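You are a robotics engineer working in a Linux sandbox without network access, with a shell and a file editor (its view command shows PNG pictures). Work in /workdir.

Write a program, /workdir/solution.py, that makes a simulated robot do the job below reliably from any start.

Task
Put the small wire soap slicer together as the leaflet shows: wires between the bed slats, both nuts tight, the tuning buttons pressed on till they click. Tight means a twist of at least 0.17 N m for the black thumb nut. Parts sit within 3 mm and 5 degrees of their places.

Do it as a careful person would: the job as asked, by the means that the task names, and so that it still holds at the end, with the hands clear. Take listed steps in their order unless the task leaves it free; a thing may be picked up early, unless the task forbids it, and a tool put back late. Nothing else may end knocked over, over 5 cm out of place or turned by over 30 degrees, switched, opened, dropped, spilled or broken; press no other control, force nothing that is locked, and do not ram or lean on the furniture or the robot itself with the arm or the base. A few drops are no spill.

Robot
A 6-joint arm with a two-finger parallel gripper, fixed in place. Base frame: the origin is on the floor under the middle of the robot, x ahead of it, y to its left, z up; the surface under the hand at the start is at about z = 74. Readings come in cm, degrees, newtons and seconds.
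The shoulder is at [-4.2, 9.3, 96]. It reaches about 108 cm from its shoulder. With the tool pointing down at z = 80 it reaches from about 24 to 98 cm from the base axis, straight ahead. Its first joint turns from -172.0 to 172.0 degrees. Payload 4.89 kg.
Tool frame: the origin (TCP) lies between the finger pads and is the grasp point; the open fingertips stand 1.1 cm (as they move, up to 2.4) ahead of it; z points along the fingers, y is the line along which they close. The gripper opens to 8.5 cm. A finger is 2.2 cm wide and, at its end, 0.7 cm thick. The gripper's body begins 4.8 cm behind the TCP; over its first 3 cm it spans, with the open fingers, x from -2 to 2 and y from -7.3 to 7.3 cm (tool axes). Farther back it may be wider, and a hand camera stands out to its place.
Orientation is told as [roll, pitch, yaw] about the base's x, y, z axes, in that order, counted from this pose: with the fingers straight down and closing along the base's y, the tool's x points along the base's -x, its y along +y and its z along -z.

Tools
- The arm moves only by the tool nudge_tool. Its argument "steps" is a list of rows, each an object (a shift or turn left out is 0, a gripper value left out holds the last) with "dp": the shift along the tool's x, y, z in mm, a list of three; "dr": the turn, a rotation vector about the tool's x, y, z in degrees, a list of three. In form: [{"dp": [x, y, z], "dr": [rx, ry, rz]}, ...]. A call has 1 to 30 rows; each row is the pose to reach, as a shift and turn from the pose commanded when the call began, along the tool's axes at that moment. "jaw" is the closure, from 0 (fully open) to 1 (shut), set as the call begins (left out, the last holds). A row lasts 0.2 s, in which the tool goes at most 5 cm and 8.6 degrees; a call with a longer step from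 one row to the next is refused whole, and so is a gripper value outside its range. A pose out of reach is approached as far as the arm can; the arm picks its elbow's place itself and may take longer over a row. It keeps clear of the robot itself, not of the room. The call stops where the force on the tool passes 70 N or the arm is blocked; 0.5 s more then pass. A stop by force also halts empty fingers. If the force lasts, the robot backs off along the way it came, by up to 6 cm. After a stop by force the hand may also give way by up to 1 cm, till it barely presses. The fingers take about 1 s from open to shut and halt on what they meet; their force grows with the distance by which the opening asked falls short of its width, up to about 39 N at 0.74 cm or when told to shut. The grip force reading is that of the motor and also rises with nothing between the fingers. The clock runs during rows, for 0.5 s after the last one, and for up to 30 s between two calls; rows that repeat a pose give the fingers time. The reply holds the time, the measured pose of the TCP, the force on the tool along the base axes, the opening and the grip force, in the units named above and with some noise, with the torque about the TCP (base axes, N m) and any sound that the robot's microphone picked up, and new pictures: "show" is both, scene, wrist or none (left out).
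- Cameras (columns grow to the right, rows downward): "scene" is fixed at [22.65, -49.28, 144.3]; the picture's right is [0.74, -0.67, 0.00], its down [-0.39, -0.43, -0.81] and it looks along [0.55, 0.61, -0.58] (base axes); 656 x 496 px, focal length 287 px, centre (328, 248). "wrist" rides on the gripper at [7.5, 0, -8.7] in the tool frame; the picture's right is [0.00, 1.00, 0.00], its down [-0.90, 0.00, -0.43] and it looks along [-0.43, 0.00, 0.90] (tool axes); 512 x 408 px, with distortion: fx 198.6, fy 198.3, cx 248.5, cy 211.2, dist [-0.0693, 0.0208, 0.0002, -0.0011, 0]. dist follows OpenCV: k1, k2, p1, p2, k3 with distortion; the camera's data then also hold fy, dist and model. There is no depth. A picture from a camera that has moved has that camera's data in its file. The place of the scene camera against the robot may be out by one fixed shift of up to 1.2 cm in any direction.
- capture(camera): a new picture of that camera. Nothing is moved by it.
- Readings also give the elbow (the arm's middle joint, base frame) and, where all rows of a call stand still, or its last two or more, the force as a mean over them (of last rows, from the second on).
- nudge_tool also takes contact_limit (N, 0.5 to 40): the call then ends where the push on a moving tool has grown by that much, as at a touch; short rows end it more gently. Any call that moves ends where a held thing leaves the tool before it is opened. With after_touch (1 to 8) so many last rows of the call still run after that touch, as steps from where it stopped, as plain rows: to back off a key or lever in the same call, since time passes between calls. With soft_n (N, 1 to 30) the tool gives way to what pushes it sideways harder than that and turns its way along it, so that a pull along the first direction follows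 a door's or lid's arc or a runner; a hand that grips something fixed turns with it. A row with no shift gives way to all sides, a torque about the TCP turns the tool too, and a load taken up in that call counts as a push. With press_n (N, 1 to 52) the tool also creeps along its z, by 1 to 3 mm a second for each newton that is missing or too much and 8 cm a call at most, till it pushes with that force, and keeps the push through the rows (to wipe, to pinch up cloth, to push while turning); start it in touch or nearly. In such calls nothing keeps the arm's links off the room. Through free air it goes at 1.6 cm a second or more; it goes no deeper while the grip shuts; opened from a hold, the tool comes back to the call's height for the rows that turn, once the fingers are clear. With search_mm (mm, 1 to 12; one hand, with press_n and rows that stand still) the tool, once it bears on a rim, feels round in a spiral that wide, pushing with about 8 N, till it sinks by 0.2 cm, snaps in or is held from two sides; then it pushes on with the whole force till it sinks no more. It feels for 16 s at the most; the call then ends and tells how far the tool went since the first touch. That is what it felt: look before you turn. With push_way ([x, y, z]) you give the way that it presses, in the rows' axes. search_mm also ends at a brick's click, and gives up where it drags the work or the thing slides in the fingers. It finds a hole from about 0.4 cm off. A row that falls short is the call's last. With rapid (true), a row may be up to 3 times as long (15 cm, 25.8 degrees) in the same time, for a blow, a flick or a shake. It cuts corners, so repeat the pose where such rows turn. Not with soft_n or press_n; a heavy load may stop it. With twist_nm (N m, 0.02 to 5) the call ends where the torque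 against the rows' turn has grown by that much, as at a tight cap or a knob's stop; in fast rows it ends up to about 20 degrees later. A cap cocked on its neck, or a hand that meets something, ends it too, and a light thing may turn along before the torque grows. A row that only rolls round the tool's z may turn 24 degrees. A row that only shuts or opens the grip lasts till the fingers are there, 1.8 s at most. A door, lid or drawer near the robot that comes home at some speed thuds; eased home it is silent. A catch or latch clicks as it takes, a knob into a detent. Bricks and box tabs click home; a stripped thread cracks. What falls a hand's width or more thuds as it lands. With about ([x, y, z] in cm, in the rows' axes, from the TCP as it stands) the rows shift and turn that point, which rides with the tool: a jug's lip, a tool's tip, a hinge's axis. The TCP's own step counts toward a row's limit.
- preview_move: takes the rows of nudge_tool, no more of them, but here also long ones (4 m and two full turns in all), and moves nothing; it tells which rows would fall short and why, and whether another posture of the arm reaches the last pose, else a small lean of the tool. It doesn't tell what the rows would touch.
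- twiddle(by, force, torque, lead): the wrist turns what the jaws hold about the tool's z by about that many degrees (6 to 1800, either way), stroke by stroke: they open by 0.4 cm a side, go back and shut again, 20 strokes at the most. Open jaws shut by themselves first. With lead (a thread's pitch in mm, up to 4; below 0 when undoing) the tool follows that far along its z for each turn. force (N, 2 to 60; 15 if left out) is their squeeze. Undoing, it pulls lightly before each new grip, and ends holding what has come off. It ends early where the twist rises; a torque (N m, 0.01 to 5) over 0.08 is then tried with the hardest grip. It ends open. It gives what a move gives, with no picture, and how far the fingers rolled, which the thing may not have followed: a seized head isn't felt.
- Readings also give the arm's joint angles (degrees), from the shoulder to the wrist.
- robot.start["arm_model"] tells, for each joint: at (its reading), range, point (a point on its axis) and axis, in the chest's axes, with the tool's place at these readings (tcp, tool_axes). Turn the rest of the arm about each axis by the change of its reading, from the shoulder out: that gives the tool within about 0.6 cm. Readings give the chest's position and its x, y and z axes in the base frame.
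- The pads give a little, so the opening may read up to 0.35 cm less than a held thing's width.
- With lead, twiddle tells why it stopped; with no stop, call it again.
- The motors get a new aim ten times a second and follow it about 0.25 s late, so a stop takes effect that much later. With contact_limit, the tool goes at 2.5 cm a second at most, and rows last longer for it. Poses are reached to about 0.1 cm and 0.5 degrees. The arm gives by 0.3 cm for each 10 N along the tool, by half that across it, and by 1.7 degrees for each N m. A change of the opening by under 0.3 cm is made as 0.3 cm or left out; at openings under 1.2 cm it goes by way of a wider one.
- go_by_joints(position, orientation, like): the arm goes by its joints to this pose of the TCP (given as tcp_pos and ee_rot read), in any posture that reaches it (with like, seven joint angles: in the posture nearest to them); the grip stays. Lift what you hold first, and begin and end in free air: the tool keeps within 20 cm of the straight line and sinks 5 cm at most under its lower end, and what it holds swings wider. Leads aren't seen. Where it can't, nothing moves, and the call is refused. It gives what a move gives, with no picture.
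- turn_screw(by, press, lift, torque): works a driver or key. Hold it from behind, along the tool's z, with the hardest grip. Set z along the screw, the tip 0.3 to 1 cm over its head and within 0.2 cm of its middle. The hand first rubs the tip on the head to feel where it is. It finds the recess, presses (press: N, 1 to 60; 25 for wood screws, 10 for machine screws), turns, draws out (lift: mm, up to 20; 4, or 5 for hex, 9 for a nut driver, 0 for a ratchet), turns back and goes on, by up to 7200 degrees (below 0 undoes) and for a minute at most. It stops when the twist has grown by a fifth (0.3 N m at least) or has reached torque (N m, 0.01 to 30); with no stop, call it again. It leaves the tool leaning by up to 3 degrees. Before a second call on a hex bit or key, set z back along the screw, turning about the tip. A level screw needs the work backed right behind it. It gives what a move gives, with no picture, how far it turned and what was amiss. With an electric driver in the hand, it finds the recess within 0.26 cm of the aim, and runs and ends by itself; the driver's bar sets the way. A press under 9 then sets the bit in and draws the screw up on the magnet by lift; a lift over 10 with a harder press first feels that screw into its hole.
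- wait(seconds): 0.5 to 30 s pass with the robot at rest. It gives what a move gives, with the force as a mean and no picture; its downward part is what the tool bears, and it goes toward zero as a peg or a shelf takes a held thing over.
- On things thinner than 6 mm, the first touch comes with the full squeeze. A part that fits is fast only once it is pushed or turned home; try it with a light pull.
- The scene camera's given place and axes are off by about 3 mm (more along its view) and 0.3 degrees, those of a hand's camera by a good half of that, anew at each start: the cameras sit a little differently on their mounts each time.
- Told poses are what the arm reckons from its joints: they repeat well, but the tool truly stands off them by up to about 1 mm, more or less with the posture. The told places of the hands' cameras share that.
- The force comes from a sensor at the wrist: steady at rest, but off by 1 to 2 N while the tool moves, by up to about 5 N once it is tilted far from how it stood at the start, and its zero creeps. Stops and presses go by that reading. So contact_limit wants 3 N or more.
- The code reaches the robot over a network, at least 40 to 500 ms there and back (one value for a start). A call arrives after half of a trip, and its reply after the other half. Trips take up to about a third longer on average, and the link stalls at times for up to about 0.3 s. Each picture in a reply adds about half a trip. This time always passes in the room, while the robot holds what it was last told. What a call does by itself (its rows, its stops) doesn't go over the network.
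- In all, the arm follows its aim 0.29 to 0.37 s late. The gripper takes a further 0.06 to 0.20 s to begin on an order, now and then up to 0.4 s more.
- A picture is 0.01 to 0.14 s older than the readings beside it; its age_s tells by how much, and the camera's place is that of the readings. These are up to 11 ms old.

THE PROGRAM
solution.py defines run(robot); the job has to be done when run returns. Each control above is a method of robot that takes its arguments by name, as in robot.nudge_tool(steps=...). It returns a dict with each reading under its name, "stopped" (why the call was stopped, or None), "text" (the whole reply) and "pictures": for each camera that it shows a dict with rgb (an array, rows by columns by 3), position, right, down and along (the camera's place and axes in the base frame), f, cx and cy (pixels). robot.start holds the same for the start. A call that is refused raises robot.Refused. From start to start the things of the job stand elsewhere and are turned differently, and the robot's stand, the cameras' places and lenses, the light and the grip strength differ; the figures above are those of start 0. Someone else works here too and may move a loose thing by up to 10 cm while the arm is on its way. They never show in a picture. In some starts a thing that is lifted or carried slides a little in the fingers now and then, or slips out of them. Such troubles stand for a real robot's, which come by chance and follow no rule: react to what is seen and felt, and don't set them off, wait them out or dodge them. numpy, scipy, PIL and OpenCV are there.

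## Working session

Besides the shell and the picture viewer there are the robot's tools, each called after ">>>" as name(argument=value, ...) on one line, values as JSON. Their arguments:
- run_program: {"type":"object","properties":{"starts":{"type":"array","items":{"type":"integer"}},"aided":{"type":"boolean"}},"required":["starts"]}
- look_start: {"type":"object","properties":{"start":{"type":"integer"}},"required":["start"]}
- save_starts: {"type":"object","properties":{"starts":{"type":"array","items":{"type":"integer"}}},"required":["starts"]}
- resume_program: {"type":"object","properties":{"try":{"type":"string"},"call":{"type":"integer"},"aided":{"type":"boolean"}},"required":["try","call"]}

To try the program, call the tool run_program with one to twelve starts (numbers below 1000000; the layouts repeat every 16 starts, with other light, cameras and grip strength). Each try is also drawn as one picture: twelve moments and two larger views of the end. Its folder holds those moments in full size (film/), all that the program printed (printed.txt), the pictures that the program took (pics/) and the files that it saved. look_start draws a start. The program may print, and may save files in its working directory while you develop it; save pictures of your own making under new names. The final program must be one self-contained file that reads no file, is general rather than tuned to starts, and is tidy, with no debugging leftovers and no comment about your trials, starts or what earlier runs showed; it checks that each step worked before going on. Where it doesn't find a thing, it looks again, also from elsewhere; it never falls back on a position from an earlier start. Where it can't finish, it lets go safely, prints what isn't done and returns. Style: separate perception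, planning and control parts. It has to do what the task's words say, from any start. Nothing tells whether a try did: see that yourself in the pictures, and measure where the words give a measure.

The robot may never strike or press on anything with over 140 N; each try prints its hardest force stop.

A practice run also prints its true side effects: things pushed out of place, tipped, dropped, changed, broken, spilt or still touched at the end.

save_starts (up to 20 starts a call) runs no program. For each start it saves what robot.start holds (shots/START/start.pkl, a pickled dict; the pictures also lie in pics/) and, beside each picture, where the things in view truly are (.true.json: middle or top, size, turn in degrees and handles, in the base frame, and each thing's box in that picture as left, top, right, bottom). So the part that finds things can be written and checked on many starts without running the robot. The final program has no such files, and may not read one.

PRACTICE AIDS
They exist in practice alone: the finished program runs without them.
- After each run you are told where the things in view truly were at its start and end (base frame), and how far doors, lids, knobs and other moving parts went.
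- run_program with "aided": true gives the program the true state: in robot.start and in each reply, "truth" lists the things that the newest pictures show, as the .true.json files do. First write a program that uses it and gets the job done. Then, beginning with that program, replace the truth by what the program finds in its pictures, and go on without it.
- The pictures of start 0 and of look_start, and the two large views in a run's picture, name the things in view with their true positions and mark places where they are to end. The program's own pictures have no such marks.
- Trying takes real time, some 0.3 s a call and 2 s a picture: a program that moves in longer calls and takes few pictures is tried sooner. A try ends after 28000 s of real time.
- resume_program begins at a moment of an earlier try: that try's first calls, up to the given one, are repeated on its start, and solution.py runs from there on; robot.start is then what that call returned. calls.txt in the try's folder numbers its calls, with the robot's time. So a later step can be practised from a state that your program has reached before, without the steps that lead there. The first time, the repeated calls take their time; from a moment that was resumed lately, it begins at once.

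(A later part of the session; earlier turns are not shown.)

```bash
cd /workdir && cat src/70_job.py
```

```text
# ======================================================================================
# Control: the job
# ======================================================================================

SURVEY_BEARINGS = (8, 27, 46, 65, 84)
SURVEY_RADIUS, SURVEY_HEIGHT = 68.0, 30.0
LOOK_HEIGHT = 4.5                                # over a grip, for the last look at a part
IN_HAND = (0.3, 0.04, 0.12, 0.3, 2.0, 0.3)       # play of a held part, along and about the tool's axes
THREAD_LEAD = 0.1
NUT_TRAVEL = 0.58                                # from where a nut first bears on its stud to where it is tight
TIGHT, TIGHT_AIM = 0.21, 0.26                    # N m, with a margin over what the task asks
HARDEST_PRESS = 56.0
ATTEMPTS = 6


class Mishap(Exception):
    """A step did not work out and may be tried again."""


class Assembly:
    """Puts the slicer together, step by step."""

    def __init__(self, robot):
        self.hand = Hand(robot)
        self.scene = Scene()
        self.planner = Planner(self.hand.kinematics, self.scene)
        self.held = self.in_hand = self.taken_from = None
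        self.last_seen = {}

    # ---- moving about ----

    def travel(self, goal, opening=None):
        """Go to a pose by a free way, with whatever the hand holds."""
        widths = {round(width, 1) for width in (self.hand.opening, opening) if width is not None}
        points = [hand_points(width) for width in widths]
        if self.held:
            points.append(apply(self.in_hand, body(self.held.kind)[1]))
        way = self.planner.route(self.hand.aim, goal, np.vstack(points), [self.held])
        stopped = self.hand.move(*way, opening=opening)
        self.check_hold()
        if stopped:
            self.withdraw(3.0)
            raise Mishap(f"stopped on the way: {stopped}")

    def withdraw(self, height):
        self.hand.move(self.planner.drawn_in(raised(self.hand.aim, height)), speed=2.0)

    def check_hold(self):
        if self.held:
            self.held.pose = self.hand.pose @ self.in_hand
            if self.hand.opening < HANDLING[self.held.kind].width - 0.35:
                thing, self.held = self.held, None
                self.lose(thing, "slipped from the fingers")

    def lose(self, thing, why):
        self.scene.things.remove(thing)
        self.last_seen[thing.kind] = thing.position
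        raise Mishap(f"a {thing.kind} {why}")

    # ---- finding things ----

    def sweep(self):
        """Pictures along an arc over the table."""
        hand, views = self.hand, []
        base, pan = hand.kinematics.base, hand.kinematics.posture(hand.pose)[0]
        height = self.scene.level + SURVEY_HEIGHT
        self.withdraw(max(0.0, height - hand.aim[2, 3]))
        for angle in sorted(SURVEY_BEARINGS, reverse=bool(pan > np.mean(SURVEY_BEARINGS))):
            point = base * (1, 1, 0) + apply(turn(Z, angle), (SURVEY_RADIUS, 0, height))
            hand.move(hand_pose(point, angle), opening=FULL_OPENING)
            views.append(hand.look())
        return views

    def look_around(self, point, height, swings):
        views = []
        for swing in swings:
            self.travel(self.planner.lookout(point, height, swing), FULL_OPENING)
            views.append(self.hand.look())
        return views

    def survey(self):
        """Find the frame, calibrate the wrist camera on it, and find everything else."""
        scene = self.scene
        for _ in range(3):
            scene.things, views = [], self.sweep()
            centre = views[len(views) // 2].tool[:3, 3]
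            scene.identify(views, ["frame"], centre, 60)
            if not scene.all("frame"):
                continue
            scene.trace_table(views)
            scene.identify(views, ["leaflet", "arm"], centre, 60)
            close = self.look_around(scene.frame.position, 15, (-110, 0, 110))
            others = scene.solids([scene.frame])
            fit = fit_part(close + views, SHAPES["frame"], scene.frame.pose, (2, 2, 1, 0.05, 0.05, 5), others,
                           reaches=(6, 4, 2.5, 1.5, 1.5), calibrate=True)
            if all(fit_part([view], SHAPES["frame"], fit.pose, (0.05,) * 6, others, search=0).support > 0.55
                   for view in (views[len(views) // 2], *close)):
                break
        else:
            raise Unreachable("the frame was not found")
        self.hand.mount, scene.level = close[0].mount, fit.pose[2, 3]
        scene.things = [Thing("frame", fit.pose)]
        for kinds in (["leaflet", "board"], ["arm", "slat"], ["strap", "nut", "button"]):
            scene.identify(views, kinds, centre, 60)

    def search(self, kind):
        """Look for a missing part: where it was last seen, then all over the table."""
        scene, views = self.scene, []
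        places = [self.last_seen[kind]] if kind in self.last_seen else []
        for place in places + [board.position for board in scene.all("board")] + [scene.frame.position]:
            views += self.look_around(place, 20, (-50, 50))
            scene.identify(views[-2:], [kind], place, 25)
            if kind not in scene.missing():
                return
        scene.identify(views + self.sweep(), [kind], scene.frame.position, 60)

    def find_frame_again(self):
        if not self.scene.find_moved_frame(self.look_around(self.scene.frame.position, 22, (-60, 0, 60))):
            raise Unreachable("the frame was lost from sight")

    # ---- picking up ----

    def close_on(self, pose, width, opening):
        """Go down the last stretch to a grip and shut the fingers; on failure, back out."""
        hand, start = self.hand, self.hand.aim
        hand.move(backed(pose, 2.0), speed=2.0)
        if hand.follow([backed(pose, distance) for distance in np.linspace(1.6, 0, 5)], contact_limit=6):
            if gap(hand.pose, pose)[0] > 0.45:
                hand.move(start, speed=2.0)
                raise Mishap("the fingers met something on the way down")
            hand.jump(backed(hand.pose, 0.1))
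        hand.rest(3, opening=0.0)
        if abs(hand.opening - width) > 0.3:
            hand.rest(3, opening=opening)
            hand.move(start, speed=2.0)
            raise Mishap("the fingers did not close on the part")

    def pick(self, thing, seat):
        """Take a part in the grip that suits its seat. Returns the seat, turned as the part will sit."""
        hand, scene, handling = self.hand, self.scene, HANDLING[thing.kind]
        for _ in range(3):
            pick, spin, grip, turned_seat = self.planner.transfer(thing, seat, thing.kind != "nut")
            hover = self.planner.drawn_in(backed(pick, LOOK_HEIGHT))
            views, planned = [], thing.position
            if scene.rest(thing.kind, thing.pose)[1] is LOOSE:
                side = -np.sign(hover[:3, 1] @ self.planner.outward(hover)) or 1
                self.travel(self.planner.drawn_in(raised(hover @ shift(y=6 * side), 3)), handling.opening)
                views.append(hand.look())
            self.travel(hover, handling.opening)
            views.append(hand.look())
            if not scene.refresh(thing, views):
                self.lose(thing, "is not where it was")
            if np.linalg.norm(thing.position - planned) < 0.8:
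                break
        self.taken_from = thing.pose @ turn(Z, spin)
        self.close_on(self.planner.leaned(self.taken_from @ grip, handling.pivot)[0], handling.width, handling.opening)
        self.held, self.in_hand = thing, squared(inverse(hand.pose) @ self.taken_from, grip, handling.pivot)
        hand.move(self.planner.drawn_in(backed(hand.aim, 2.5)), speed=1.5)
        self.check_hold()
        return turned_seat

    def draw_frame_nearer(self):
        """Slide the frame toward the robot by a cross bar."""
        hand, scene, planner = self.hand, self.scene, self.planner
        target = planner.nearer_frame_pose()
        grip = min(FRAME_GRIPS, key=lambda grip: grip[1, 3] ** 2 + sum(
            planner.awkwardness(pose @ grip, FRAME_OPENING, []) for pose in (scene.frame.pose, target)))
        self.travel(planner.drawn_in(raised(scene.frame.pose @ grip, LOOK_HEIGHT)), FRAME_OPENING)
        if not scene.measure_frame([hand.look()]):
            self.find_frame_again()
            return
        self.close_on(scene.frame.pose @ grip, 2.2, FRAME_OPENING)
        hand.move(raised(hand.aim, 0.25), raised(target @ grip, 0.25), target @ grip, speed=0.7)
        hand.rest(3, opening=FRAME_OPENING)
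        scene.move_frame(hand.pose @ inverse(grip))
        self.withdraw(8.0)
        if not scene.measure_frame([hand.look()]):
            self.find_frame_again()

    # ---- putting down ----

    def measure_held(self, view):
        thing, axes = self.held, np.abs(self.in_hand[:3, :3])
        play = np.concatenate([IN_HAND[:3] @ axes, IN_HAND[3:] @ axes])
        fit = fit_part([view], SHAPES[thing.kind], view.tool @ self.in_hand, play, self.scene.solids([thing]))
        if fit.support > 0.45:
            thing.pose, self.in_hand = fit.pose, inverse(view.tool) @ fit.pose
        return fit.support > 0.45

    def lower_onto(self, seat):
        """Bring the held part down on its seat. Returns how far above the seat it came to bear."""
        hand, scene, kind = self.hand, self.scene, self.held.kind
        hover = HANDLING[kind].hover

        def goal():
            return scene.frame.pose @ seat @ inverse(self.in_hand)

        for _ in range(3):
            self.travel(raised(goal(), hover))
            view, before = hand.look(), goal()
            self.check_hold()
            if not self.measure_held(view):
                raise Mishap(f"a {kind} has turned in the fingers")
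            if not scene.measure_frame([view], "arm" if kind == "button" else "frame"):
                self.frame_lost = True
                raise Mishap("the frame is not where it was")
            if gap(before, goal())[0] < 0.5 and gap(before, goal())[1] < 2.5:
                break
        hand.jump(raised(goal(), hover - 0.3))
        miss = (scene.frame.pose @ seat - hand.pose @ self.in_hand)[:3, 3]
        end = shift(*miss) @ hand.aim
        hand.follow([raised(end, height) for height in np.arange(hover - 0.7, -0.3, -0.2)], contact_limit=5)
        self.check_hold()
        return (inverse(scene.frame.pose @ seat) @ self.held.pose)[2, 3]

    def place(self, seat):
        """Set the held part into its seat."""
        kind = self.held.kind
        for _ in range(4):
            if self.lower_onto(seat) < HANDLING[kind].tolerance:
                return
            self.hand.jump(raised(self.hand.pose, 0.8))
        raise Mishap(f"a {kind} does not go into its seat")

    def release(self):
        thing, self.held = self.held, None
        self.hand.rest(3, opening=HANDLING[thing.kind].opening)
        self.withdraw(3.5)

    def put_back(self):
        """Set the held part down where it was taken from."""
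        end = self.planner.leaned(self.taken_from @ inverse(self.in_hand), HANDLING[self.held.kind].pivot)[0]
        self.travel(self.planner.drawn_in(backed(end, 3.0)))
        self.hand.follow([backed(end, distance) for distance in np.arange(2.5, -0.3, -0.25)], contact_limit=5)
        self.held.pose = self.taken_from
        self.release()

    # ---- fastening ----

    def screw_down(self, seat, first, last):
        """Run the held nut down its stud, stroke by stroke, and tighten it."""
        hand, handling = self.hand, HANDLING["nut"]
        stud, span, turned = self.scene.frame.pose @ seat, first - last, 0.0

        def pose(angle):
            height = max(0.0, NUT_TRAVEL - THREAD_LEAD * (turned + angle) / 360)
            return raised(stud @ turn(Z, first - angle) @ handling.grips[0], height)

        def regrip():
            hand.follow([hand.aim] * 2 + hand.kinematics.path(hand.aim, pose(0), spin=7.5), opening=handling.opening)

        angles = np.linspace(0, span, math.ceil(span / 12) + 1)[1:]
        axis = hand.pose @ self.in_hand
        hand.follow([raised(axis @ turn(Z, -angle) @ inverse(self.in_hand), -0.05) for angle in angles])
        hand.follow([raised(hand.aim, 0.2)])
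        hand.follow([raised(hand.aim, -0.2)])
        self.check_hold()
        self.held, turned, twist = None, span, 0.0
        while turned < 1.6 * 360 * NUT_TRAVEL / THREAD_LEAD:
            regrip()
            if twist > 0.08:
                twist = self.tighten(pose, span)
                if twist > TIGHT:
                    return
            else:
                rows = [pose(0)] * 2 + [pose(angle) for angle in angles]
                twist = 0.1 if hand.follow(rows, opening=0.0, twist_nm=0.1) else 0.0
            if abs(hand.opening - handling.width) > 0.3:
                raise Mishap("the nut is not on its stud")
            turned += span
        raise Mishap("the nut does not draw tight")

    def tighten(self, pose, span):
        """Turn a nut on in small steps. Returns the greatest twist that two readings in a row showed."""
        hand, twists = self.hand, [0.0]
        hand.rest(3, opening=0.0)
        for angle in np.arange(2.5, span, 2.5):
            hand.follow([pose(angle)])
            twists.append(hand.reading["wrist_torque"][2])
            if min(twists[-2:]) > TIGHT_AIM or (angle > 25 and max(twists) < 0.06):
                break
        return max(map(min, zip(twists, twists[1:])))

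    def press_button(self, thing):
        """Press a button home with the closed fingertips. Returns whether it clicked."""
        hand = self.hand
        top = shift(z=KNOB_HEIGHT + fingertip(0) - HANDLING["button"].grips[0][2, 3]) @ thing.pose @ \
            HANDLING["button"].grips[0]
        hand.rest(3, opening=0.0)
        hand.jump(raised(top, 1.3))
        hand.follow([raised(top, height) for height in np.arange(1.1, -0.5, -0.2)], contact_limit=4)
        for _ in range(14):
            if any("snap" in sound or "click" in sound for sound in hand.sounds) or hand.force[2] > HARDEST_PRESS:
                break
            hand.follow([raised(hand.aim, -0.25)])
        hand.follow([raised(top, 0.5)])
        self.withdraw(3.0)
        return any("snap" in sound or "click" in sound for sound in hand.sounds)

    # ---- the steps ----

    def mount(self, thing, seat):
        """Take one part, put it in its seat, fasten it and check it."""
        scene, kind = self.scene, thing.kind
        if kind == "nut":
            first, last = self.planner.stroke(seat, [thing])
            seat = seat @ turn(Z, first)
        seat = self.pick(thing, seat)
        self.hand.sounds.clear()
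        self.place(seat)
        if kind == "nut":
            self.screw_down(seat @ turn(Z, -first), first, last)
            self.held = thing
        self.release()
        thing.seat, thing.pose = seat, scene.frame.pose @ seat
        clicked = kind != "button" or self.press_button(thing)
        view = self.hand.look()
        scene.measure_frame([view])
        if not scene.is_seated(thing, [view]):
            print("NOT SEATED", kind)
        if not clicked:
            print("NO CLICK")

    def install(self, kind, seat):
        scene = self.scene
        for _ in range(ATTEMPTS):
            try:
                if self.held:
                    self.put_back()
                if self.frame_lost:
                    self.find_frame_again()
                    self.frame_lost = False
                if kind in scene.missing():
                    self.search(kind)
                if not scene.loose(kind):
                    raise Unreachable(f"a {kind} was not found")
                if self.planner.least_reach(scene.frame.pose) < EASY_REACH and not scene.loose("slat")[5:] \
                        and all(thing.seat is None for thing in scene.things):
                    self.draw_frame_nearer()
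                target = (scene.frame.pose @ seat)[:3, 3]
                self.mount(min(scene.loose(kind), key=lambda thing: np.linalg.norm(thing.position - target)), seat)
                return
            except Mishap as mishap:
                print(mishap)
        raise Unreachable(f"a {kind} could not be put in place")

    def assemble(self):
        self.frame_lost = False
        self.survey()
        for kind, seats in SEATS.items():
            for seat in seats:
                self.install(kind, seat)
        self.travel(self.planner.lookout(self.scene.frame.position, 26))


def run(robot):
    Assembly(robot).assemble()
```

```bash
cd /workdir && cat src/00_geometry.py src/10_models.py src/20_vision.py
```

```text
"""Assemble the small wire soap slicer: slats, wire arm, straps, nuts, tuning buttons.

Lengths are in cm, angles in degrees, forces in N. Poses are 4 x 4 matrices; a part's own
frame has its origin in the middle of its underside, with z up.
"""
import itertools
import math
from dataclasses import dataclass, field
from functools import cached_property, lru_cache

import cv2
import numpy as np
from scipy import ndimage, sparse
from scipy.spatial.transform import Rotation

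# ======================================================================================
# Geometry
# ======================================================================================

X, Y, Z = np.eye(3)


def shift(x=0.0, y=0.0, z=0.0):
    pose = np.eye(4)
    pose[:3, 3] = x, y, z
    return pose


def turn(axis, degrees=1.0):
    """Rotation by the vector axis * degrees."""
    pose = np.eye(4)
    pose[:3, :3] = Rotation.from_rotvec(np.multiply(axis, degrees), degrees=True).as_matrix()
    return pose


def inverse(pose):
    result = np.eye(4)
    result[:3, :3] = pose[:3, :3].T
    result[:3, 3] = -pose[:3, :3].T @ pose[:3, 3]
    return result


def apply(pose, points):
    return np.asarray(points, float) @ pose[:3, :3].T + pose[:3, 3]


def rotation_vector(pose):
    return Rotation.from_matrix(pose[:3, :3]).as_rotvec(degrees=True)


def unit(vectors):
    vectors = np.asarray(vectors, float)
    return vectors / np.maximum(np.linalg.norm(vectors, axis=-1, keepdims=True), 1e-9)


def wrap(degrees):
    return (degrees + 180.0) % 360.0 - 180.0


def bearing(vector):
    return math.degrees(math.atan2(vector[1], vector[0]))


def lean(pose):
    """Angle between a pose's z axis and the vertical."""
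    return math.degrees(math.acos(np.clip(pose[2, 2], -1.0, 1.0)))


def upright(x, y, z, yaw=0.0):
    return shift(x, y, z) @ turn(Z, yaw)


def gap(first, second):
    """Distance and angle between two poses."""
    step = inverse(first) @ second
    return np.linalg.norm(step[:3, 3]), np.linalg.norm(rotation_vector(step))


def blend(first, second, share):
    step = inverse(first) @ second
    return first @ shift(*(share * step[:3, 3])) @ turn(rotation_vector(step), share)


@dataclass
class Solid:
    """A box, or a cylinder along its own z. The trim names the edges that pictures show well."""
    pose: np.ndarray
    half: np.ndarray
    cylinder: bool = False
    trim: str = "outline"
    shade: str = "any"
    fillet: float = 0.0

    def moved(self, pose):
        return Solid(pose @ self.pose, self.half, self.cylinder, self.trim, self.shade, self.fillet)


def box(xs, ys, zs, **looks):
    limits = np.sort([xs, ys, zs], axis=1)
    return Solid(shift(*limits.mean(axis=1)), np.diff(limits, axis=1)[:, 0] / 2, **looks)


def beam(start, end, half_x, half_y, **looks):
    """A solid whose z axis runs from start to end and whose x axis stays nearest to x."""
    start, end = np.array(start, float), np.array(end, float)
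    along = unit(end - start)
    second = unit(np.cross(along, X if abs(along[0]) < 0.9 else Y))
    pose = shift(*(start + end) / 2)
    pose[:3, :3] = np.column_stack([np.cross(second, along), second, along])
    return Solid(pose, np.array([half_x, half_y, np.linalg.norm(end - start) / 2]), **looks)


def rod(start, end, radius, **looks):
    return beam(start, end, radius, radius, cylinder=True, **looks)


def post(x, y, zs, radius, **looks):
    return rod((x, y, zs[0]), (x, y, zs[1]), radius, **looks)


class Solids:
    """A group of solids that answers ray and distance queries."""

    def __init__(self, solids):
        solids = [solid for solid in solids if solid.trim != "hole"]
        self.axes = np.array([solid.pose[:3, :3] for solid in solids]).reshape(-1, 3, 3)
        self.centres = np.array([solid.pose[:3, 3] for solid in solids]).reshape(-1, 1, 3)
        self.half = np.array([solid.half for solid in solids]).reshape(-1, 1, 3)
        self.cylinder = np.array([solid.cylinder for solid in solids], bool)

    def _local(self, points):
        return (np.atleast_2d(points)[None] - self.centres) @ self.axes

    def blocks(self, eye, points, pad=0.0):
        """For each point, whether a solid (grown by pad) lies between it and the eye."""
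        start = self._local(eye)
        way = self._local(points) - start
        way[np.abs(way) < 1e-9] = 1e-9
        half = self.half + pad
        low, high = (-half - start) / way, (half - start) / way
        enter, leave = np.minimum(low, high).max(axis=2), np.maximum(low, high).min(axis=2)
        c = self.cylinder
        a = (way[c, :, :2] ** 2).sum(axis=2)
        b = (way[c, :, :2] * start[c, :, :2]).sum(axis=2)
        root = b * b - a * ((start[c, :, :2] ** 2).sum(axis=2) - half[c, :, 0] ** 2)
        reach = np.sqrt(np.maximum(root, 0.0))
        enter[c] = np.maximum(enter[c], (-b - reach) / a)
        leave[c] = np.minimum(leave[c], (-b + reach) / a)
        return ((enter < leave) & (enter < 1.0) & (leave > 0.0)).any(axis=0)

    def distance(self, points):
        """For each point, its signed distance from the nearest solid."""
        local = self._local(points)
        excess = np.abs(local) - self.half
        c = self.cylinder
        excess[c, :, 0] = np.hypot(local[c, :, 0], local[c, :, 1]) - self.half[c, :, 0]
        excess[c, :, 1] = -1e3
        each = np.linalg.norm(np.maximum(excess, 0.0), axis=2) + np.minimum(excess.max(axis=2), 0.0)
        return each.min(axis=0, initial=1e3)


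def skin(solids, spacing):
    """Points spread over the surfaces of solids."""
    points = []
    for solid in solids:
        ticks = [np.linspace(-1, 1, math.ceil(2 * half / spacing) + 1) for half in solid.half]
        grid = np.stack(np.meshgrid(*ticks), axis=-1).reshape(-1, 3)
        grid = grid[np.abs(grid).max(axis=1) > 0.999]
        if solid.cylinder:
            grid[:, :2] = unit(grid[:, :2]) * np.abs(grid[:, :2]).max(axis=1, keepdims=True)
        points.append(apply(solid.pose, grid * solid.half))
    return np.vstack(points)


# ======================================================================================
# The kit and the hand
# ======================================================================================

SIDES = (-1, 1)
PITCH = 2.86                   # between neighbouring slats, and between wires
RAIL_X = 10.4
BAR_YS = (-4.4, 2.4)           # the frame's cross bars, which carry the slat pins
BED_Z, PAD_Z, BLOCK_Z, STUD_Z = 2.2, 2.6, 4.0, 5.6
DOWEL_Y, AXLE_Y, STUD_Y = 4.7, 6.4, 9.9
SLAT_HOLE_YS = (-3.04, 3.76)
SLAT_STOP_YS = (-5.55, -4.85)
SLAT_STOP_Z = 3.8
PLATE = 0.9                    # thickness of a slat and of a strap
ARM_BAR_Y = 8.1
HANDLE_ZS = (10.85, 12.4)
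TUNER_ZS = (2.2, 3.1)
KNOB_HEIGHT = 1.5              # of a nut and of a button
BOARD_THICKNESS = 0.8
LEAFLET_FOOT, LEAFLET_RIDGE = 9.6, (0, 4.5, 26.5)


def hole(x, y, z, radius):
    return post(x, y, (z - 0.1, z), radius, trim="hole", shade="light")


def frame_solids():
    tube, block = dict(shade="teal", fillet=0.25), dict(shade="teal", fillet=0.08)
    solids = [box((-9.4, 9.4), (y - 1.1, y + 1.1), (0.3, BED_Z + 0.04), **tube) for y in BAR_YS]
    solids += [post(PITCH * k, y, (BED_Z, BED_Z + 0.7), 0.3, fillet=0.08) for k in range(-2, 3) for y in BAR_YS]
    for side in SIDES:
        x, xs = side * RAIL_X, (side * 9.43, side * 11.21)
        solids += [box((side * 9.31, side * 11.5), (-11.2, 11.2), (0.3, BED_Z + 0.03), **tube),
                   box(xs, (3.8, AXLE_Y - 0.58), (BED_Z, BLOCK_Z), **block),
                   box(xs, (AXLE_Y + 0.58, 10.8), (BED_Z, BLOCK_Z), **block),
                   box(xs, (AXLE_Y - 0.58, AXLE_Y + 0.58), (BED_Z, 2.8), trim="none", shade="teal"),
                   box((side * 9.36, side * 11.2), (-10.68, -8.92), (BED_Z, PAD_Z), shade="dark", fillet=0.05),
                   post(x, DOWEL_Y, (BLOCK_Z, BLOCK_Z + 0.62), 0.29, fillet=0.08),
                   post(x, STUD_Y, (BLOCK_Z, STUD_Z), 0.27, fillet=0.08)]
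    return solids


def slat_solids():
    return [box((-1.3, 1.3), (SLAT_STOP_YS[1], 5.55), (0, PLATE), trim="creases", shade="light"),
            box((-1.28, 1.28), SLAT_STOP_YS, (0, SLAT_STOP_Z), shade="light", fillet=0.1),
            *(hole(0, y, PLATE, 0.315) for y in SLAT_HOLE_YS)]


def arm_solids():
    tube = dict(shade="teal", fillet=0.2)
    solids = [box((-10.8, 10.8), (-ARM_BAR_Y - 0.92, -ARM_BAR_Y + 0.92), (0.05, 1.6), **tube),
              box((-9.42, 9.42), (ARM_BAR_Y - 0.78, ARM_BAR_Y + 0.78), (0.05, 1.6), **tube),
              box((-8.3, 8.3), (-0.78, 0.78), HANDLE_ZS, **tube)]
    for k in range(4):
        solids += [post(PITCH * (k - 1.5), -ARM_BAR_Y, (1.6, TUNER_ZS[0]), 0.775),
                   post(PITCH * (k - 1.5), -ARM_BAR_Y, TUNER_ZS, 0.28, trim="none")]
    for side in SIDES:
        bow = [(ARM_BAR_Y * math.cos(a), 5.0 + 6.65 * math.sin(a)) for a in np.linspace(0, math.pi, 15)]
        bow = [(side * 8.4, y, z) for y, z in [(ARM_BAR_Y, 1.5), *bow, (-ARM_BAR_Y, 1.5)]]
        solids += [rod(start, end, 0.67, trim="sides", shade="teal") for start, end in zip(bow, bow[1:])]
        solids.append(rod((side * 9.4, ARM_BAR_Y, 0.8), (side * 11.25, ARM_BAR_Y, 0.8), 0.47))
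    return solids


def strap_solids():
    return [box((-0.79, 0.79), (-3.49, 3.49), (0, PLATE), trim="creases"),
            *(hole(0, side * (STUD_Y - DOWEL_Y) / 2, PLATE, 0.35) for side in SIDES)]


def nut_solids():
    return [post(0, 0, (0.5, KNOB_HEIGHT), 1.23, shade="dark", fillet=0.08), post(0, 0, (0, 0.5), 0.6, trim="none"),
            hole(0, 0, KNOB_HEIGHT, 0.31)]


def button_solids():
    return [post(0, 0, (0, KNOB_HEIGHT), 0.9, shade="dark", fillet=0.15)]


def leaflet_solids():
    return [beam((0, side * LEAFLET_FOOT, 0), LEAFLET_RIDGE, 21.0, 0.1, shade="light",
                 trim="outline" if side < 0 else "none") for side in SIDES]


SHAPES = {"frame": frame_solids(), "slat": slat_solids(), "arm": arm_solids(), "strap": strap_solids(),
          "nut": nut_solids(), "button": button_solids(), "leaflet": leaflet_solids(),
          "board": [box((-12, 12), (-14, 14), (0, BOARD_THICKNESS), shade="dark")]}

COUNTS = {"frame": 1, "arm": 1, "leaflet": 1, "board": 2, "slat": 5, "strap": 2, "nut": 2, "button": 4}

ARM_SEAT = shift(0, AXLE_Y - ARM_BAR_Y, PAD_Z)
SEATS = {      # where the parts belong on the frame, in the leaflet's order
    "slat": [shift(PITCH * k, BAR_YS[0] - SLAT_HOLE_YS[0], BED_Z) for k in range(-2, 3)],
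    "arm": [ARM_SEAT],
    "strap": [shift(side * RAIL_X, (DOWEL_Y + STUD_Y) / 2, BLOCK_Z) for side in SIDES],
    "nut": [shift(side * RAIL_X, STUD_Y, BLOCK_Z + PLATE) for side in SIDES],
    "button": [ARM_SEAT @ shift(PITCH * (k - 1.5), -ARM_BAR_Y, TUNER_ZS[0] + 0.05) for k in range(4)]}


@lru_cache
def body(kind):
    """A part's solids as one group, and points in and on them."""
    solids = [solid for solid in SHAPES[kind] if solid.trim != "hole"]
    return Solids(solids), np.vstack([skin(solids, 1.0), [solid.pose[:3, 3] for solid in solids]])


FULL_OPENING = 8.5
LENS = shift(7.5, 0, -8.8) @ turn(Y, -25.4) @ turn(Z, 90)   # the wrist camera in the tool frame


def fingertip(opening):
    """How far the fingertips stand ahead of the TCP; the finger links swing on an arc."""
    return math.sqrt(5.75 ** 2 - (opening / 2 - 0.57) ** 2) - 3.3


def hand_solids(opening):
    """The fingers with their links and the gripper's body, in the tool frame."""
    half, tip = opening / 2, fingertip(opening)
    swing = math.radians(47 * (1 - opening / FULL_OPENING) - 7)
    solids = [post(0, 0, (-19, -8.6), 3.8), box((-3.0, 3.0), (-3.4, 3.4), (-8.6, -6.1))]
    for side in SIDES:
        knuckle = (0, side * (half + 0.75), tip - 4.45)
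        heel = (0, side * (half + 2.5), tip - 5.1)
        crank = (0, side * (3.06 + 3.17 * math.cos(swing)), -8.35 + 3.17 * math.sin(swing))
        solids += [box((-1.1, 1.1), (side * half, side * (half + 0.7)), (tip - 3.8, tip)),
                   box((-0.75, 0.75), (side * (half + 0.7), side * (half + 1.25)), (tip - 4.5, tip - 1.2)),
                   rod(np.subtract(knuckle, 1.8 * X), np.add(knuckle, 1.8 * X), 0.55),
                   rod(np.subtract(heel, 1.35 * X), np.add(heel, 1.35 * X), 0.55),
                   beam(knuckle, heel, 0.75, 0.6), beam(heel, crank, 1.35, 0.55),
                   beam((0, side * 1.32, -7.75), knuckle, 1.95, 0.6),
                   beam((0, side * 3.06, -8.35), crank, 1.0, 0.7)]
    return solids


HOUSINGS = [box((-1.8, 1.8), (-1.7, 1.7), (-2.8, 0.0)).moved(LENS),
            box((-5.4, -3.5), (-1.6, 1.6), (-12.2, -8.0)), post(0, 0, (-32, -20), 6.0)]


@lru_cache
def hand_points(opening):
    solids = hand_solids(opening)
    return np.vstack([skin(solids[2:], 0.7), skin(solids[:2] + HOUSINGS, 1.6)])


# ======================================================================================
# Perception: pictures and the fitting of part models to their edges
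# ======================================================================================

class View:
    """One wrist picture, with the hand's pose and opening at that moment."""

    def __init__(self, picture, tool, opening, mount=np.eye(4)):
        self.rgb = np.asarray(picture["rgb"], np.float32)
        self.tool, self.opening, self.mount = tool, opening, mount
        left, _, right = np.linalg.svd(np.array([picture[k] for k in ("right", "down", "along")], float).T)
        self.told = shift(*picture["position"])
        self.told[:3, :3] = left @ right
        self.focal = np.array([picture["f"], picture.get("fy", picture["f"])], float)
        self.centre = np.array([picture["cx"], picture["cy"]], float)
        self.distortion = np.array(picture.get("dist", np.zeros(5)), float)

    @property
    def camera(self):
        """The camera's pose, corrected by what is known of its mount."""
        return self.told @ self.mount

    def remount(self, mount):
        self.mount = mount
        vars(self).pop("clear", None)

    @property
    def eye(self):
        return self.camera[:3, 3]

    def project(self, points):
        local = apply(inverse(self.camera), points)
        depth = np.maximum(local[..., 2], 1e-3)
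        x, y = np.clip(local[..., 0] / depth, -3, 3), np.clip(local[..., 1] / depth, -3, 3)
        k1, k2, p1, p2, k3 = self.distortion
        r = x * x + y * y
        gain = 1 + r * (k1 + r * (k2 + r * k3))
        bent = np.stack([x * gain + 2 * p1 * x * y + p2 * (r + 2 * x * x),
                         y * gain + 2 * p2 * x * y + p1 * (r + 2 * y * y)], axis=-1)
        return bent * self.focal + self.centre

    def on_level(self, pixels, height):
        """Where the rays through these pixels meet a level plane."""
        matrix = np.array([[self.focal[0], 0, self.centre[0]], [0, self.focal[1], self.centre[1]], [0, 0, 1]])
        flat = cv2.undistortPoints(np.reshape(pixels, (-1, 1, 2)).astype(float), matrix, self.distortion)[:, 0]
        rays = np.column_stack([flat, np.ones(len(flat))]) @ self.camera[:3, :3].T
        return self.eye + rays * ((height - self.eye[2]) / np.minimum(rays[:, 2:], -1e-3))

    @cached_property
    def clear(self):
        """Mask of the pixels that the hand itself does not cover."""
        mask = np.ones(self.rgb.shape[:2], np.uint8)
        for solid in hand_solids(self.opening):
            points = apply(self.tool, skin([solid], 1.5))
            points = points[apply(inverse(self.camera), points)[:, 2] > 1.0]
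            cv2.fillConvexPoly(mask, cv2.convexHull(np.round(self.project(points)).astype(np.int32)), 0)
        mask[[0, -1]], mask[:, [0, -1]] = 0, 0
        return cv2.erode(mask, np.ones((7, 7), np.uint8)).astype(np.float32)

    @cached_property
    def smooth(self):
        return cv2.GaussianBlur(self.rgb, (0, 0), 0.6)

    @staticmethod
    def read(image, pixels):
        """Bilinear samples of an image; zero outside it."""
        shape = pixels.shape[:-1]
        flat = np.asarray(pixels, np.float32).reshape(shape[0], -1, 2)
        return cv2.remap(image, flat, None, cv2.INTER_LINEAR).reshape(shape + image.shape[2:])


def tealness(rgb):
    """Above zero on the painted steel whatever its shading, below zero on wood."""
    return (rgb[..., 1] - rgb[..., 0]) / (rgb[..., 1] + rgb[..., 0] + 10.0)


GRAZING = 0.45     # paint seen at a flatter angle mirrors its surroundings and has no clear edge
SHADES = ("any", "teal", "light", "dark")     # how a part differs from what lies beside it


def box_edges(solid, eye, spacing):
    """Points, tangents, outward directions and shade of a box's visible edges, in its own frame."""
    for along, (first, second) in enumerate(((1, 2), (0, 2), (0, 1))):
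        length = solid.half[along] - min(0.2, solid.half[along] / 2)
        count = max(1, round(2 * length / spacing))
        for signs in itertools.product(SIDES, SIDES):
            faces = np.eye(3)[[first, second]] * np.array(signs)[:, None]
            corner = faces.sum(axis=0) * (solid.half - solid.fillet)
            tangent = np.eye(3)[along]
            facing = faces @ unit(eye - corner)
            outward = unit(np.cross(tangent, eye - corner))
            outward *= np.sign(outward @ faces.sum(axis=0))
            if facing.min() < 0.03 and facing.max() > (GRAZING if solid.shade == "teal" else 0.1):
                bulge, shade = outward, solid.shade
            elif facing.min() > 0.15 and solid.trim == "creases":
                bulge, shade = unit(faces.sum(axis=0)), "any"
            else:
                continue
            steps = (np.arange(count) + 0.5) / count * 2 * length - length
            points = corner + solid.fillet * bulge + steps[:, None] * tangent
            yield points, np.tile(tangent, (count, 1)), np.tile(outward, (count, 1)), shade


def cylinder_edges(solid, eye, spacing):
    """The same for a cylinder, or for the rim of a hole (where outward points into the hole)."""
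    radius, _, length = solid.half
    distance = math.hypot(eye[0], eye[1])
    if solid.trim != "hole" and distance > radius:
        count = max(1, round(2 * length / spacing))
        heights = ((np.arange(count) + 0.5) / count * 2 - 1) * (length - solid.fillet)
        for side in SIDES:
            angle = math.atan2(eye[1], eye[0]) + side * math.acos(radius / distance)
            outward = np.array([math.cos(angle), math.sin(angle), 0.0])
            yield (radius * outward + heights[:, None] * Z, np.tile(Z, (count, 1)), np.tile(outward, (count, 1)),
                   solid.shade)
    if solid.trim == "sides":
        return
    angles = np.linspace(0, 2 * math.pi, max(20 if solid.trim == "hole" else 10, round(2 * math.pi * radius / spacing * 1.5)), endpoint=False)
    radial = np.column_stack([np.cos(angles), np.sin(angles), 0 * angles])
    tangents = np.cross(Z, radial)
    for end in SIDES:
        rim = (radius - solid.fillet) * radial + end * (length - solid.fillet) * Z
        cap_shows = end * eye[2] > length
        if solid.trim == "hole":
            if end > 0 and cap_shows:
                yield rim, tangents, -radial, solid.shade
            continue
        keep = (((eye - rim) * radial).sum(axis=1) > 0) != cap_shows
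        outward = unit(np.cross(tangents, eye - rim))
        outward *= np.sign((outward * (radial + end * Z)).sum(axis=1, keepdims=True))
        yield (rim + solid.fillet * outward)[keep], tangents[keep], outward[keep], solid.shade


@dataclass
class Edges:
    """Samples of a model's visible edges in one picture."""
    points: np.ndarray
    pixels: np.ndarray
    normals: np.ndarray
    shades: np.ndarray
    runs: np.ndarray          # samples of one run lie on the same edge and share its errors

    def only(self, keep):
        return Edges(*(values[keep] for values in vars(self).values()))


def visible_edges(view, solids, others=(), spacing=0.3):
    """Edges of the solids that neither they, the other solids nor the hand hide."""
    eye = view.eye
    columns = [(np.zeros((0, 3)),) * 3 + (np.zeros(0, int),) * 2]
    for solid in solids:
        if solid.trim != "none":
            trace = cylinder_edges if solid.cylinder else box_edges
            for points, tangents, outward, shade in trace(solid, apply(inverse(solid.pose), eye), spacing):
                axes = solid.pose[:3, :3].T
                columns.append((apply(solid.pose, points), tangents @ axes, outward @ axes,
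                                np.full(len(points), SHADES.index(shade)), np.full(len(points), len(columns))))
    points, tangents, outward, shades, runs = (np.concatenate(column) for column in zip(*columns))
    pixels = view.project(points)
    along = unit(view.project(points + 0.01 * tangents) - pixels)
    normals = along[:, ::-1] * (1, -1)
    normals *= np.sign((normals * (view.project(points + 0.01 * outward) - pixels)).sum(axis=1, keepdims=True))
    edges = Edges(points, pixels, normals, shades, runs)
    if not len(points):
        return edges
    keep = view.read(view.clear, pixels) > 0.99
    keep &= ~Solids(solids).blocks(eye, points + 0.1 * unit(eye - points), -0.09)
    keep &= ~Solids(others).blocks(eye, points + 0.5 * unit(eye - points), 0.08)
    beyond = points + outward * 0.012 * np.linalg.norm(eye - points, axis=1, keepdims=True)
    painted = Solids([solid for solid in (*solids, *others) if solid.shade == "teal"])
    keep &= ~(painted.blocks(eye, 2 * beyond - eye) & (shades == SHADES.index("teal")))
    return edges.only(keep)


PROFILE_STEP = 0.5


def edge_strength(view, edges, offsets):
    """How well the picture shows each edge at these distances (pixels) along its normal."""
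    steps = np.concatenate([[offsets[0] - (offsets[1] - offsets[0])], offsets,
                            [offsets[-1] + (offsets[1] - offsets[0])]])
    line = edges.pixels[:, None] + steps[None, :, None] * edges.normals[:, None]
    along = edges.normals[:, None, ::-1] * (0.9, -0.9)
    rgb = sum(view.read(view.smooth, line + k * along) for k in (-1, 0, 1)) / 3
    span = steps[2] - steps[0]
    drop = (rgb[:, :-2] - rgb[:, 2:]) / span
    level = rgb.mean(axis=(1, 2))[:, None] + 25.0
    by_shade = (np.linalg.norm(drop, axis=2) / math.sqrt(3) / level,
                (drop[..., 1] - drop[..., 0]) * 1.3 / level,
                drop @ (0.15, 0.25, 0.6) / level,
                -drop.mean(axis=2) / level)
    return np.maximum(np.choose(edges.shades[:, None], by_shade), 0.0) * view.read(view.clear, line[:, 1:-1])


def edge_peaks(view, edges, reach):
    """Offsets along the normals, the edge strength there, and a weight for each of its peaks."""
    offsets = np.arange(-math.ceil(reach / PROFILE_STEP) - 1, math.ceil(reach / PROFILE_STEP) + 2) * PROFILE_STEP
    strength = edge_strength(view, edges, offsets)
    peaks = np.zeros_like(strength)
    peaks[:, 1:-1] = (strength[:, 1:-1] >= strength[:, :-2]) & (strength[:, 1:-1] > strength[:, 2:])
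    return offsets, strength, peaks * np.clip((strength - 0.012) / 0.04, 0, 1)


def match_edges(view, edges, reach):
    """Distance (pixels) from each sample to the picture's best edge nearby, and a weight for it."""
    offsets, strength, peaks = edge_peaks(view, edges, reach)
    merit = strength * (peaks > 0) * np.exp(-0.5 * (offsets / reach) ** 2)
    rows, best = np.arange(len(merit)), merit[:, 1:-1].argmax(axis=1) + 1
    before, peak, after = (strength[rows, best + k] for k in (-1, 0, 1))
    between = 0.5 * (before - after) / np.minimum(before - 2 * peak + after, -1e-9)
    return offsets[best] + PROFILE_STEP * np.clip(between, -1, 1), peaks[rows, best]


def pixel_slopes(view, edges):
    """How far each sample moves along its normal (pixels) when it shifts by 1 cm along x, y, z."""
    return np.column_stack([((view.project(edges.points + 0.01 * axis) - edges.pixels) * edges.normals).sum(axis=1)
                            for axis in (X, Y, Z)]) / 0.01


def twist_slopes(slopes, points, pose):
    """The same for shifts (cm) along and turns (degrees) about a pose's own axes."""
    axes = pose[:3, :3]
    return np.hstack([slopes @ axes, np.radians(np.cross(points - pose[:3, 3], slopes)) @ axes])


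def twisted(pose, twist):
    return pose @ shift(*twist[:3]) @ turn(twist[3:])


def twist_between(first, second):
    step = inverse(first) @ second
    return np.concatenate([step[:3, 3], rotation_vector(step)])


@dataclass
class Fit:
    pose: np.ndarray
    support: float        # the share of the visible edges that the pictures bear out
    count: int


LEVEL = (5.0, 5.0, 0.02, 0.05, 0.05, 30.0)      # how far a part that lies level may be off its guess
MOUNT = (0.3, 0.3, 0.3, 0.2, 0.2, 0.2)          # and the camera off its told place
EDGE_NOISE, RUN_NOISE = 0.5, 0.2                # pixels, of one sample and of a whole edge
MODEL_NOISE = 0.025


def search_pose(views, shape, guess, play, others, reach, spacing):
    """The pose within reach (pixels) of the guess at which most edges agree with the pictures."""
    solids = [solid.moved(guess) for solid in shape]
    slopes, tables = [], []
    for view in views:
        edges = visible_edges(view, solids, others, spacing)
        if len(edges.points):
            slopes.append(twist_slopes(pixel_slopes(view, edges), edges.points, guess))
            offsets, _, peaks = edge_peaks(view, edges, 1.5 * reach)
            tables.append(peaks)
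    if not slopes:
        return guess
    slopes, table, play = np.vstack(slopes), np.vstack(tables), np.array(play)
    random = np.random.default_rng(0)
    twists = np.zeros((1, 6))
    for jitter, blur in ((reach / 2.5, 1.0 + reach / 8), (reach / 6, 1.3), (0.7, 0.9), (0.3, 0.7)):
        spread = np.linalg.inv(slopes.T @ slopes / len(slopes) / jitter ** 2 + np.diag(play ** -2.0))
        twists = np.vstack([twists, np.repeat(twists, 1500 // len(twists), axis=0)])
        twists[-1500:] += random.standard_normal((1500, 6)) @ np.linalg.cholesky(spread).T
        nearness = np.exp(-0.5 * ((offsets[:, None] - offsets) / blur) ** 2)
        merit = np.minimum(table @ nearness, 1.0)
        merit[:, [0, -1]] = 0.0
        columns = np.clip(np.rint((twists @ slopes.T - offsets[0]) / PROFILE_STEP), 0, len(offsets) - 1)
        scores = merit[np.arange(len(merit)), columns.astype(int)].mean(axis=1)
        twists = twists[np.argsort(0.005 * ((twists / play) ** 2).sum(axis=1) - scores)[:30]]
    return twisted(guess, twists[0])


def robust_step(rows, misses, weights, runs, scales, reach, stiffness, drift):
    """Least squares that shuns outliers and lets each run of samples be off as a whole."""
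    members = sparse.csr_matrix((np.ones(len(runs)), (np.unique(runs, return_inverse=True)[1], np.arange(len(runs)))))
    slack = RUN_NOISE ** 2 + (MODEL_NOISE * (members @ scales) / (members @ np.ones(len(runs)))) ** 2
    data = np.column_stack([rows, misses])
    step = np.zeros(len(drift))
    for share in (0.8, 0.5, 0.35, 0.3):
        trust = weights / (1 + ((misses - rows @ step) / (share * reach)) ** 2) ** 2 / EDGE_NOISE ** 2
        sums = members @ (data * trust[:, None])
        moments = data.T @ (data * trust[:, None]) - sums.T @ (sums / (members @ trust + 1 / slack)[:, None])
        step = np.linalg.solve(moments[:-1, :-1] + np.diag(stiffness), moments[:-1, -1] - stiffness * drift)
    return step


def fit_part(views, shape, guess, play=LEVEL, others=(), search=8, reaches=(2.5, 1.5, 1.5), spacing=0.3,
             calibrate=False):
    """Refine a part's pose so that its edges fall on those in the pictures.

    The play gives the spread of the pose about the guess, along and about its own axes.
    With calibrate, the camera's mount is refined too and written into the views.
    """
    pose = search_pose(views, shape, guess, play, others, search, 1.5 * spacing) if search else guess
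    mount, swell = views[0].mount, 0.0
    stiffness = 1 / np.array([*play, *(MOUNT if calibrate else (1e-6,) * 6), 0.15]) ** 2
    for reach in reaches:
        solids = [solid.moved(pose) for solid in shape]
        columns = []
        for number, view in enumerate(views):
            edges = visible_edges(view, solids, others, spacing)
            if len(edges.points):
                slopes = pixel_slopes(view, edges)
                rows = np.hstack([twist_slopes(slopes, edges.points, pose),
                                  -twist_slopes(slopes, edges.points, view.camera), np.ones((len(slopes), 1))])
                columns.append((rows, *match_edges(view, edges, reach), edges.runs + 10000 * number,
                                np.linalg.norm(slopes, axis=1)))
        if not columns:
            return Fit(guess, 0.0, 0)
        rows, misses, weights, runs, scales = (np.concatenate(column) for column in zip(*columns))
        misses = misses - swell
        drift = np.concatenate([twist_between(guess, pose), twist_between(np.eye(4), mount) * calibrate, [swell]])
        step = robust_step(rows, misses, weights, runs, scales, reach, stiffness, drift)
        pose, swell = twisted(pose, step[:6]), swell + step[12]
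        if calibrate:
            mount = twisted(mount, step[6:12])
            for view in views:
                view.remount(mount)
    return Fit(pose, float((weights * (np.abs(misses - rows @ step) < 1.0)).mean()), len(misses))
```

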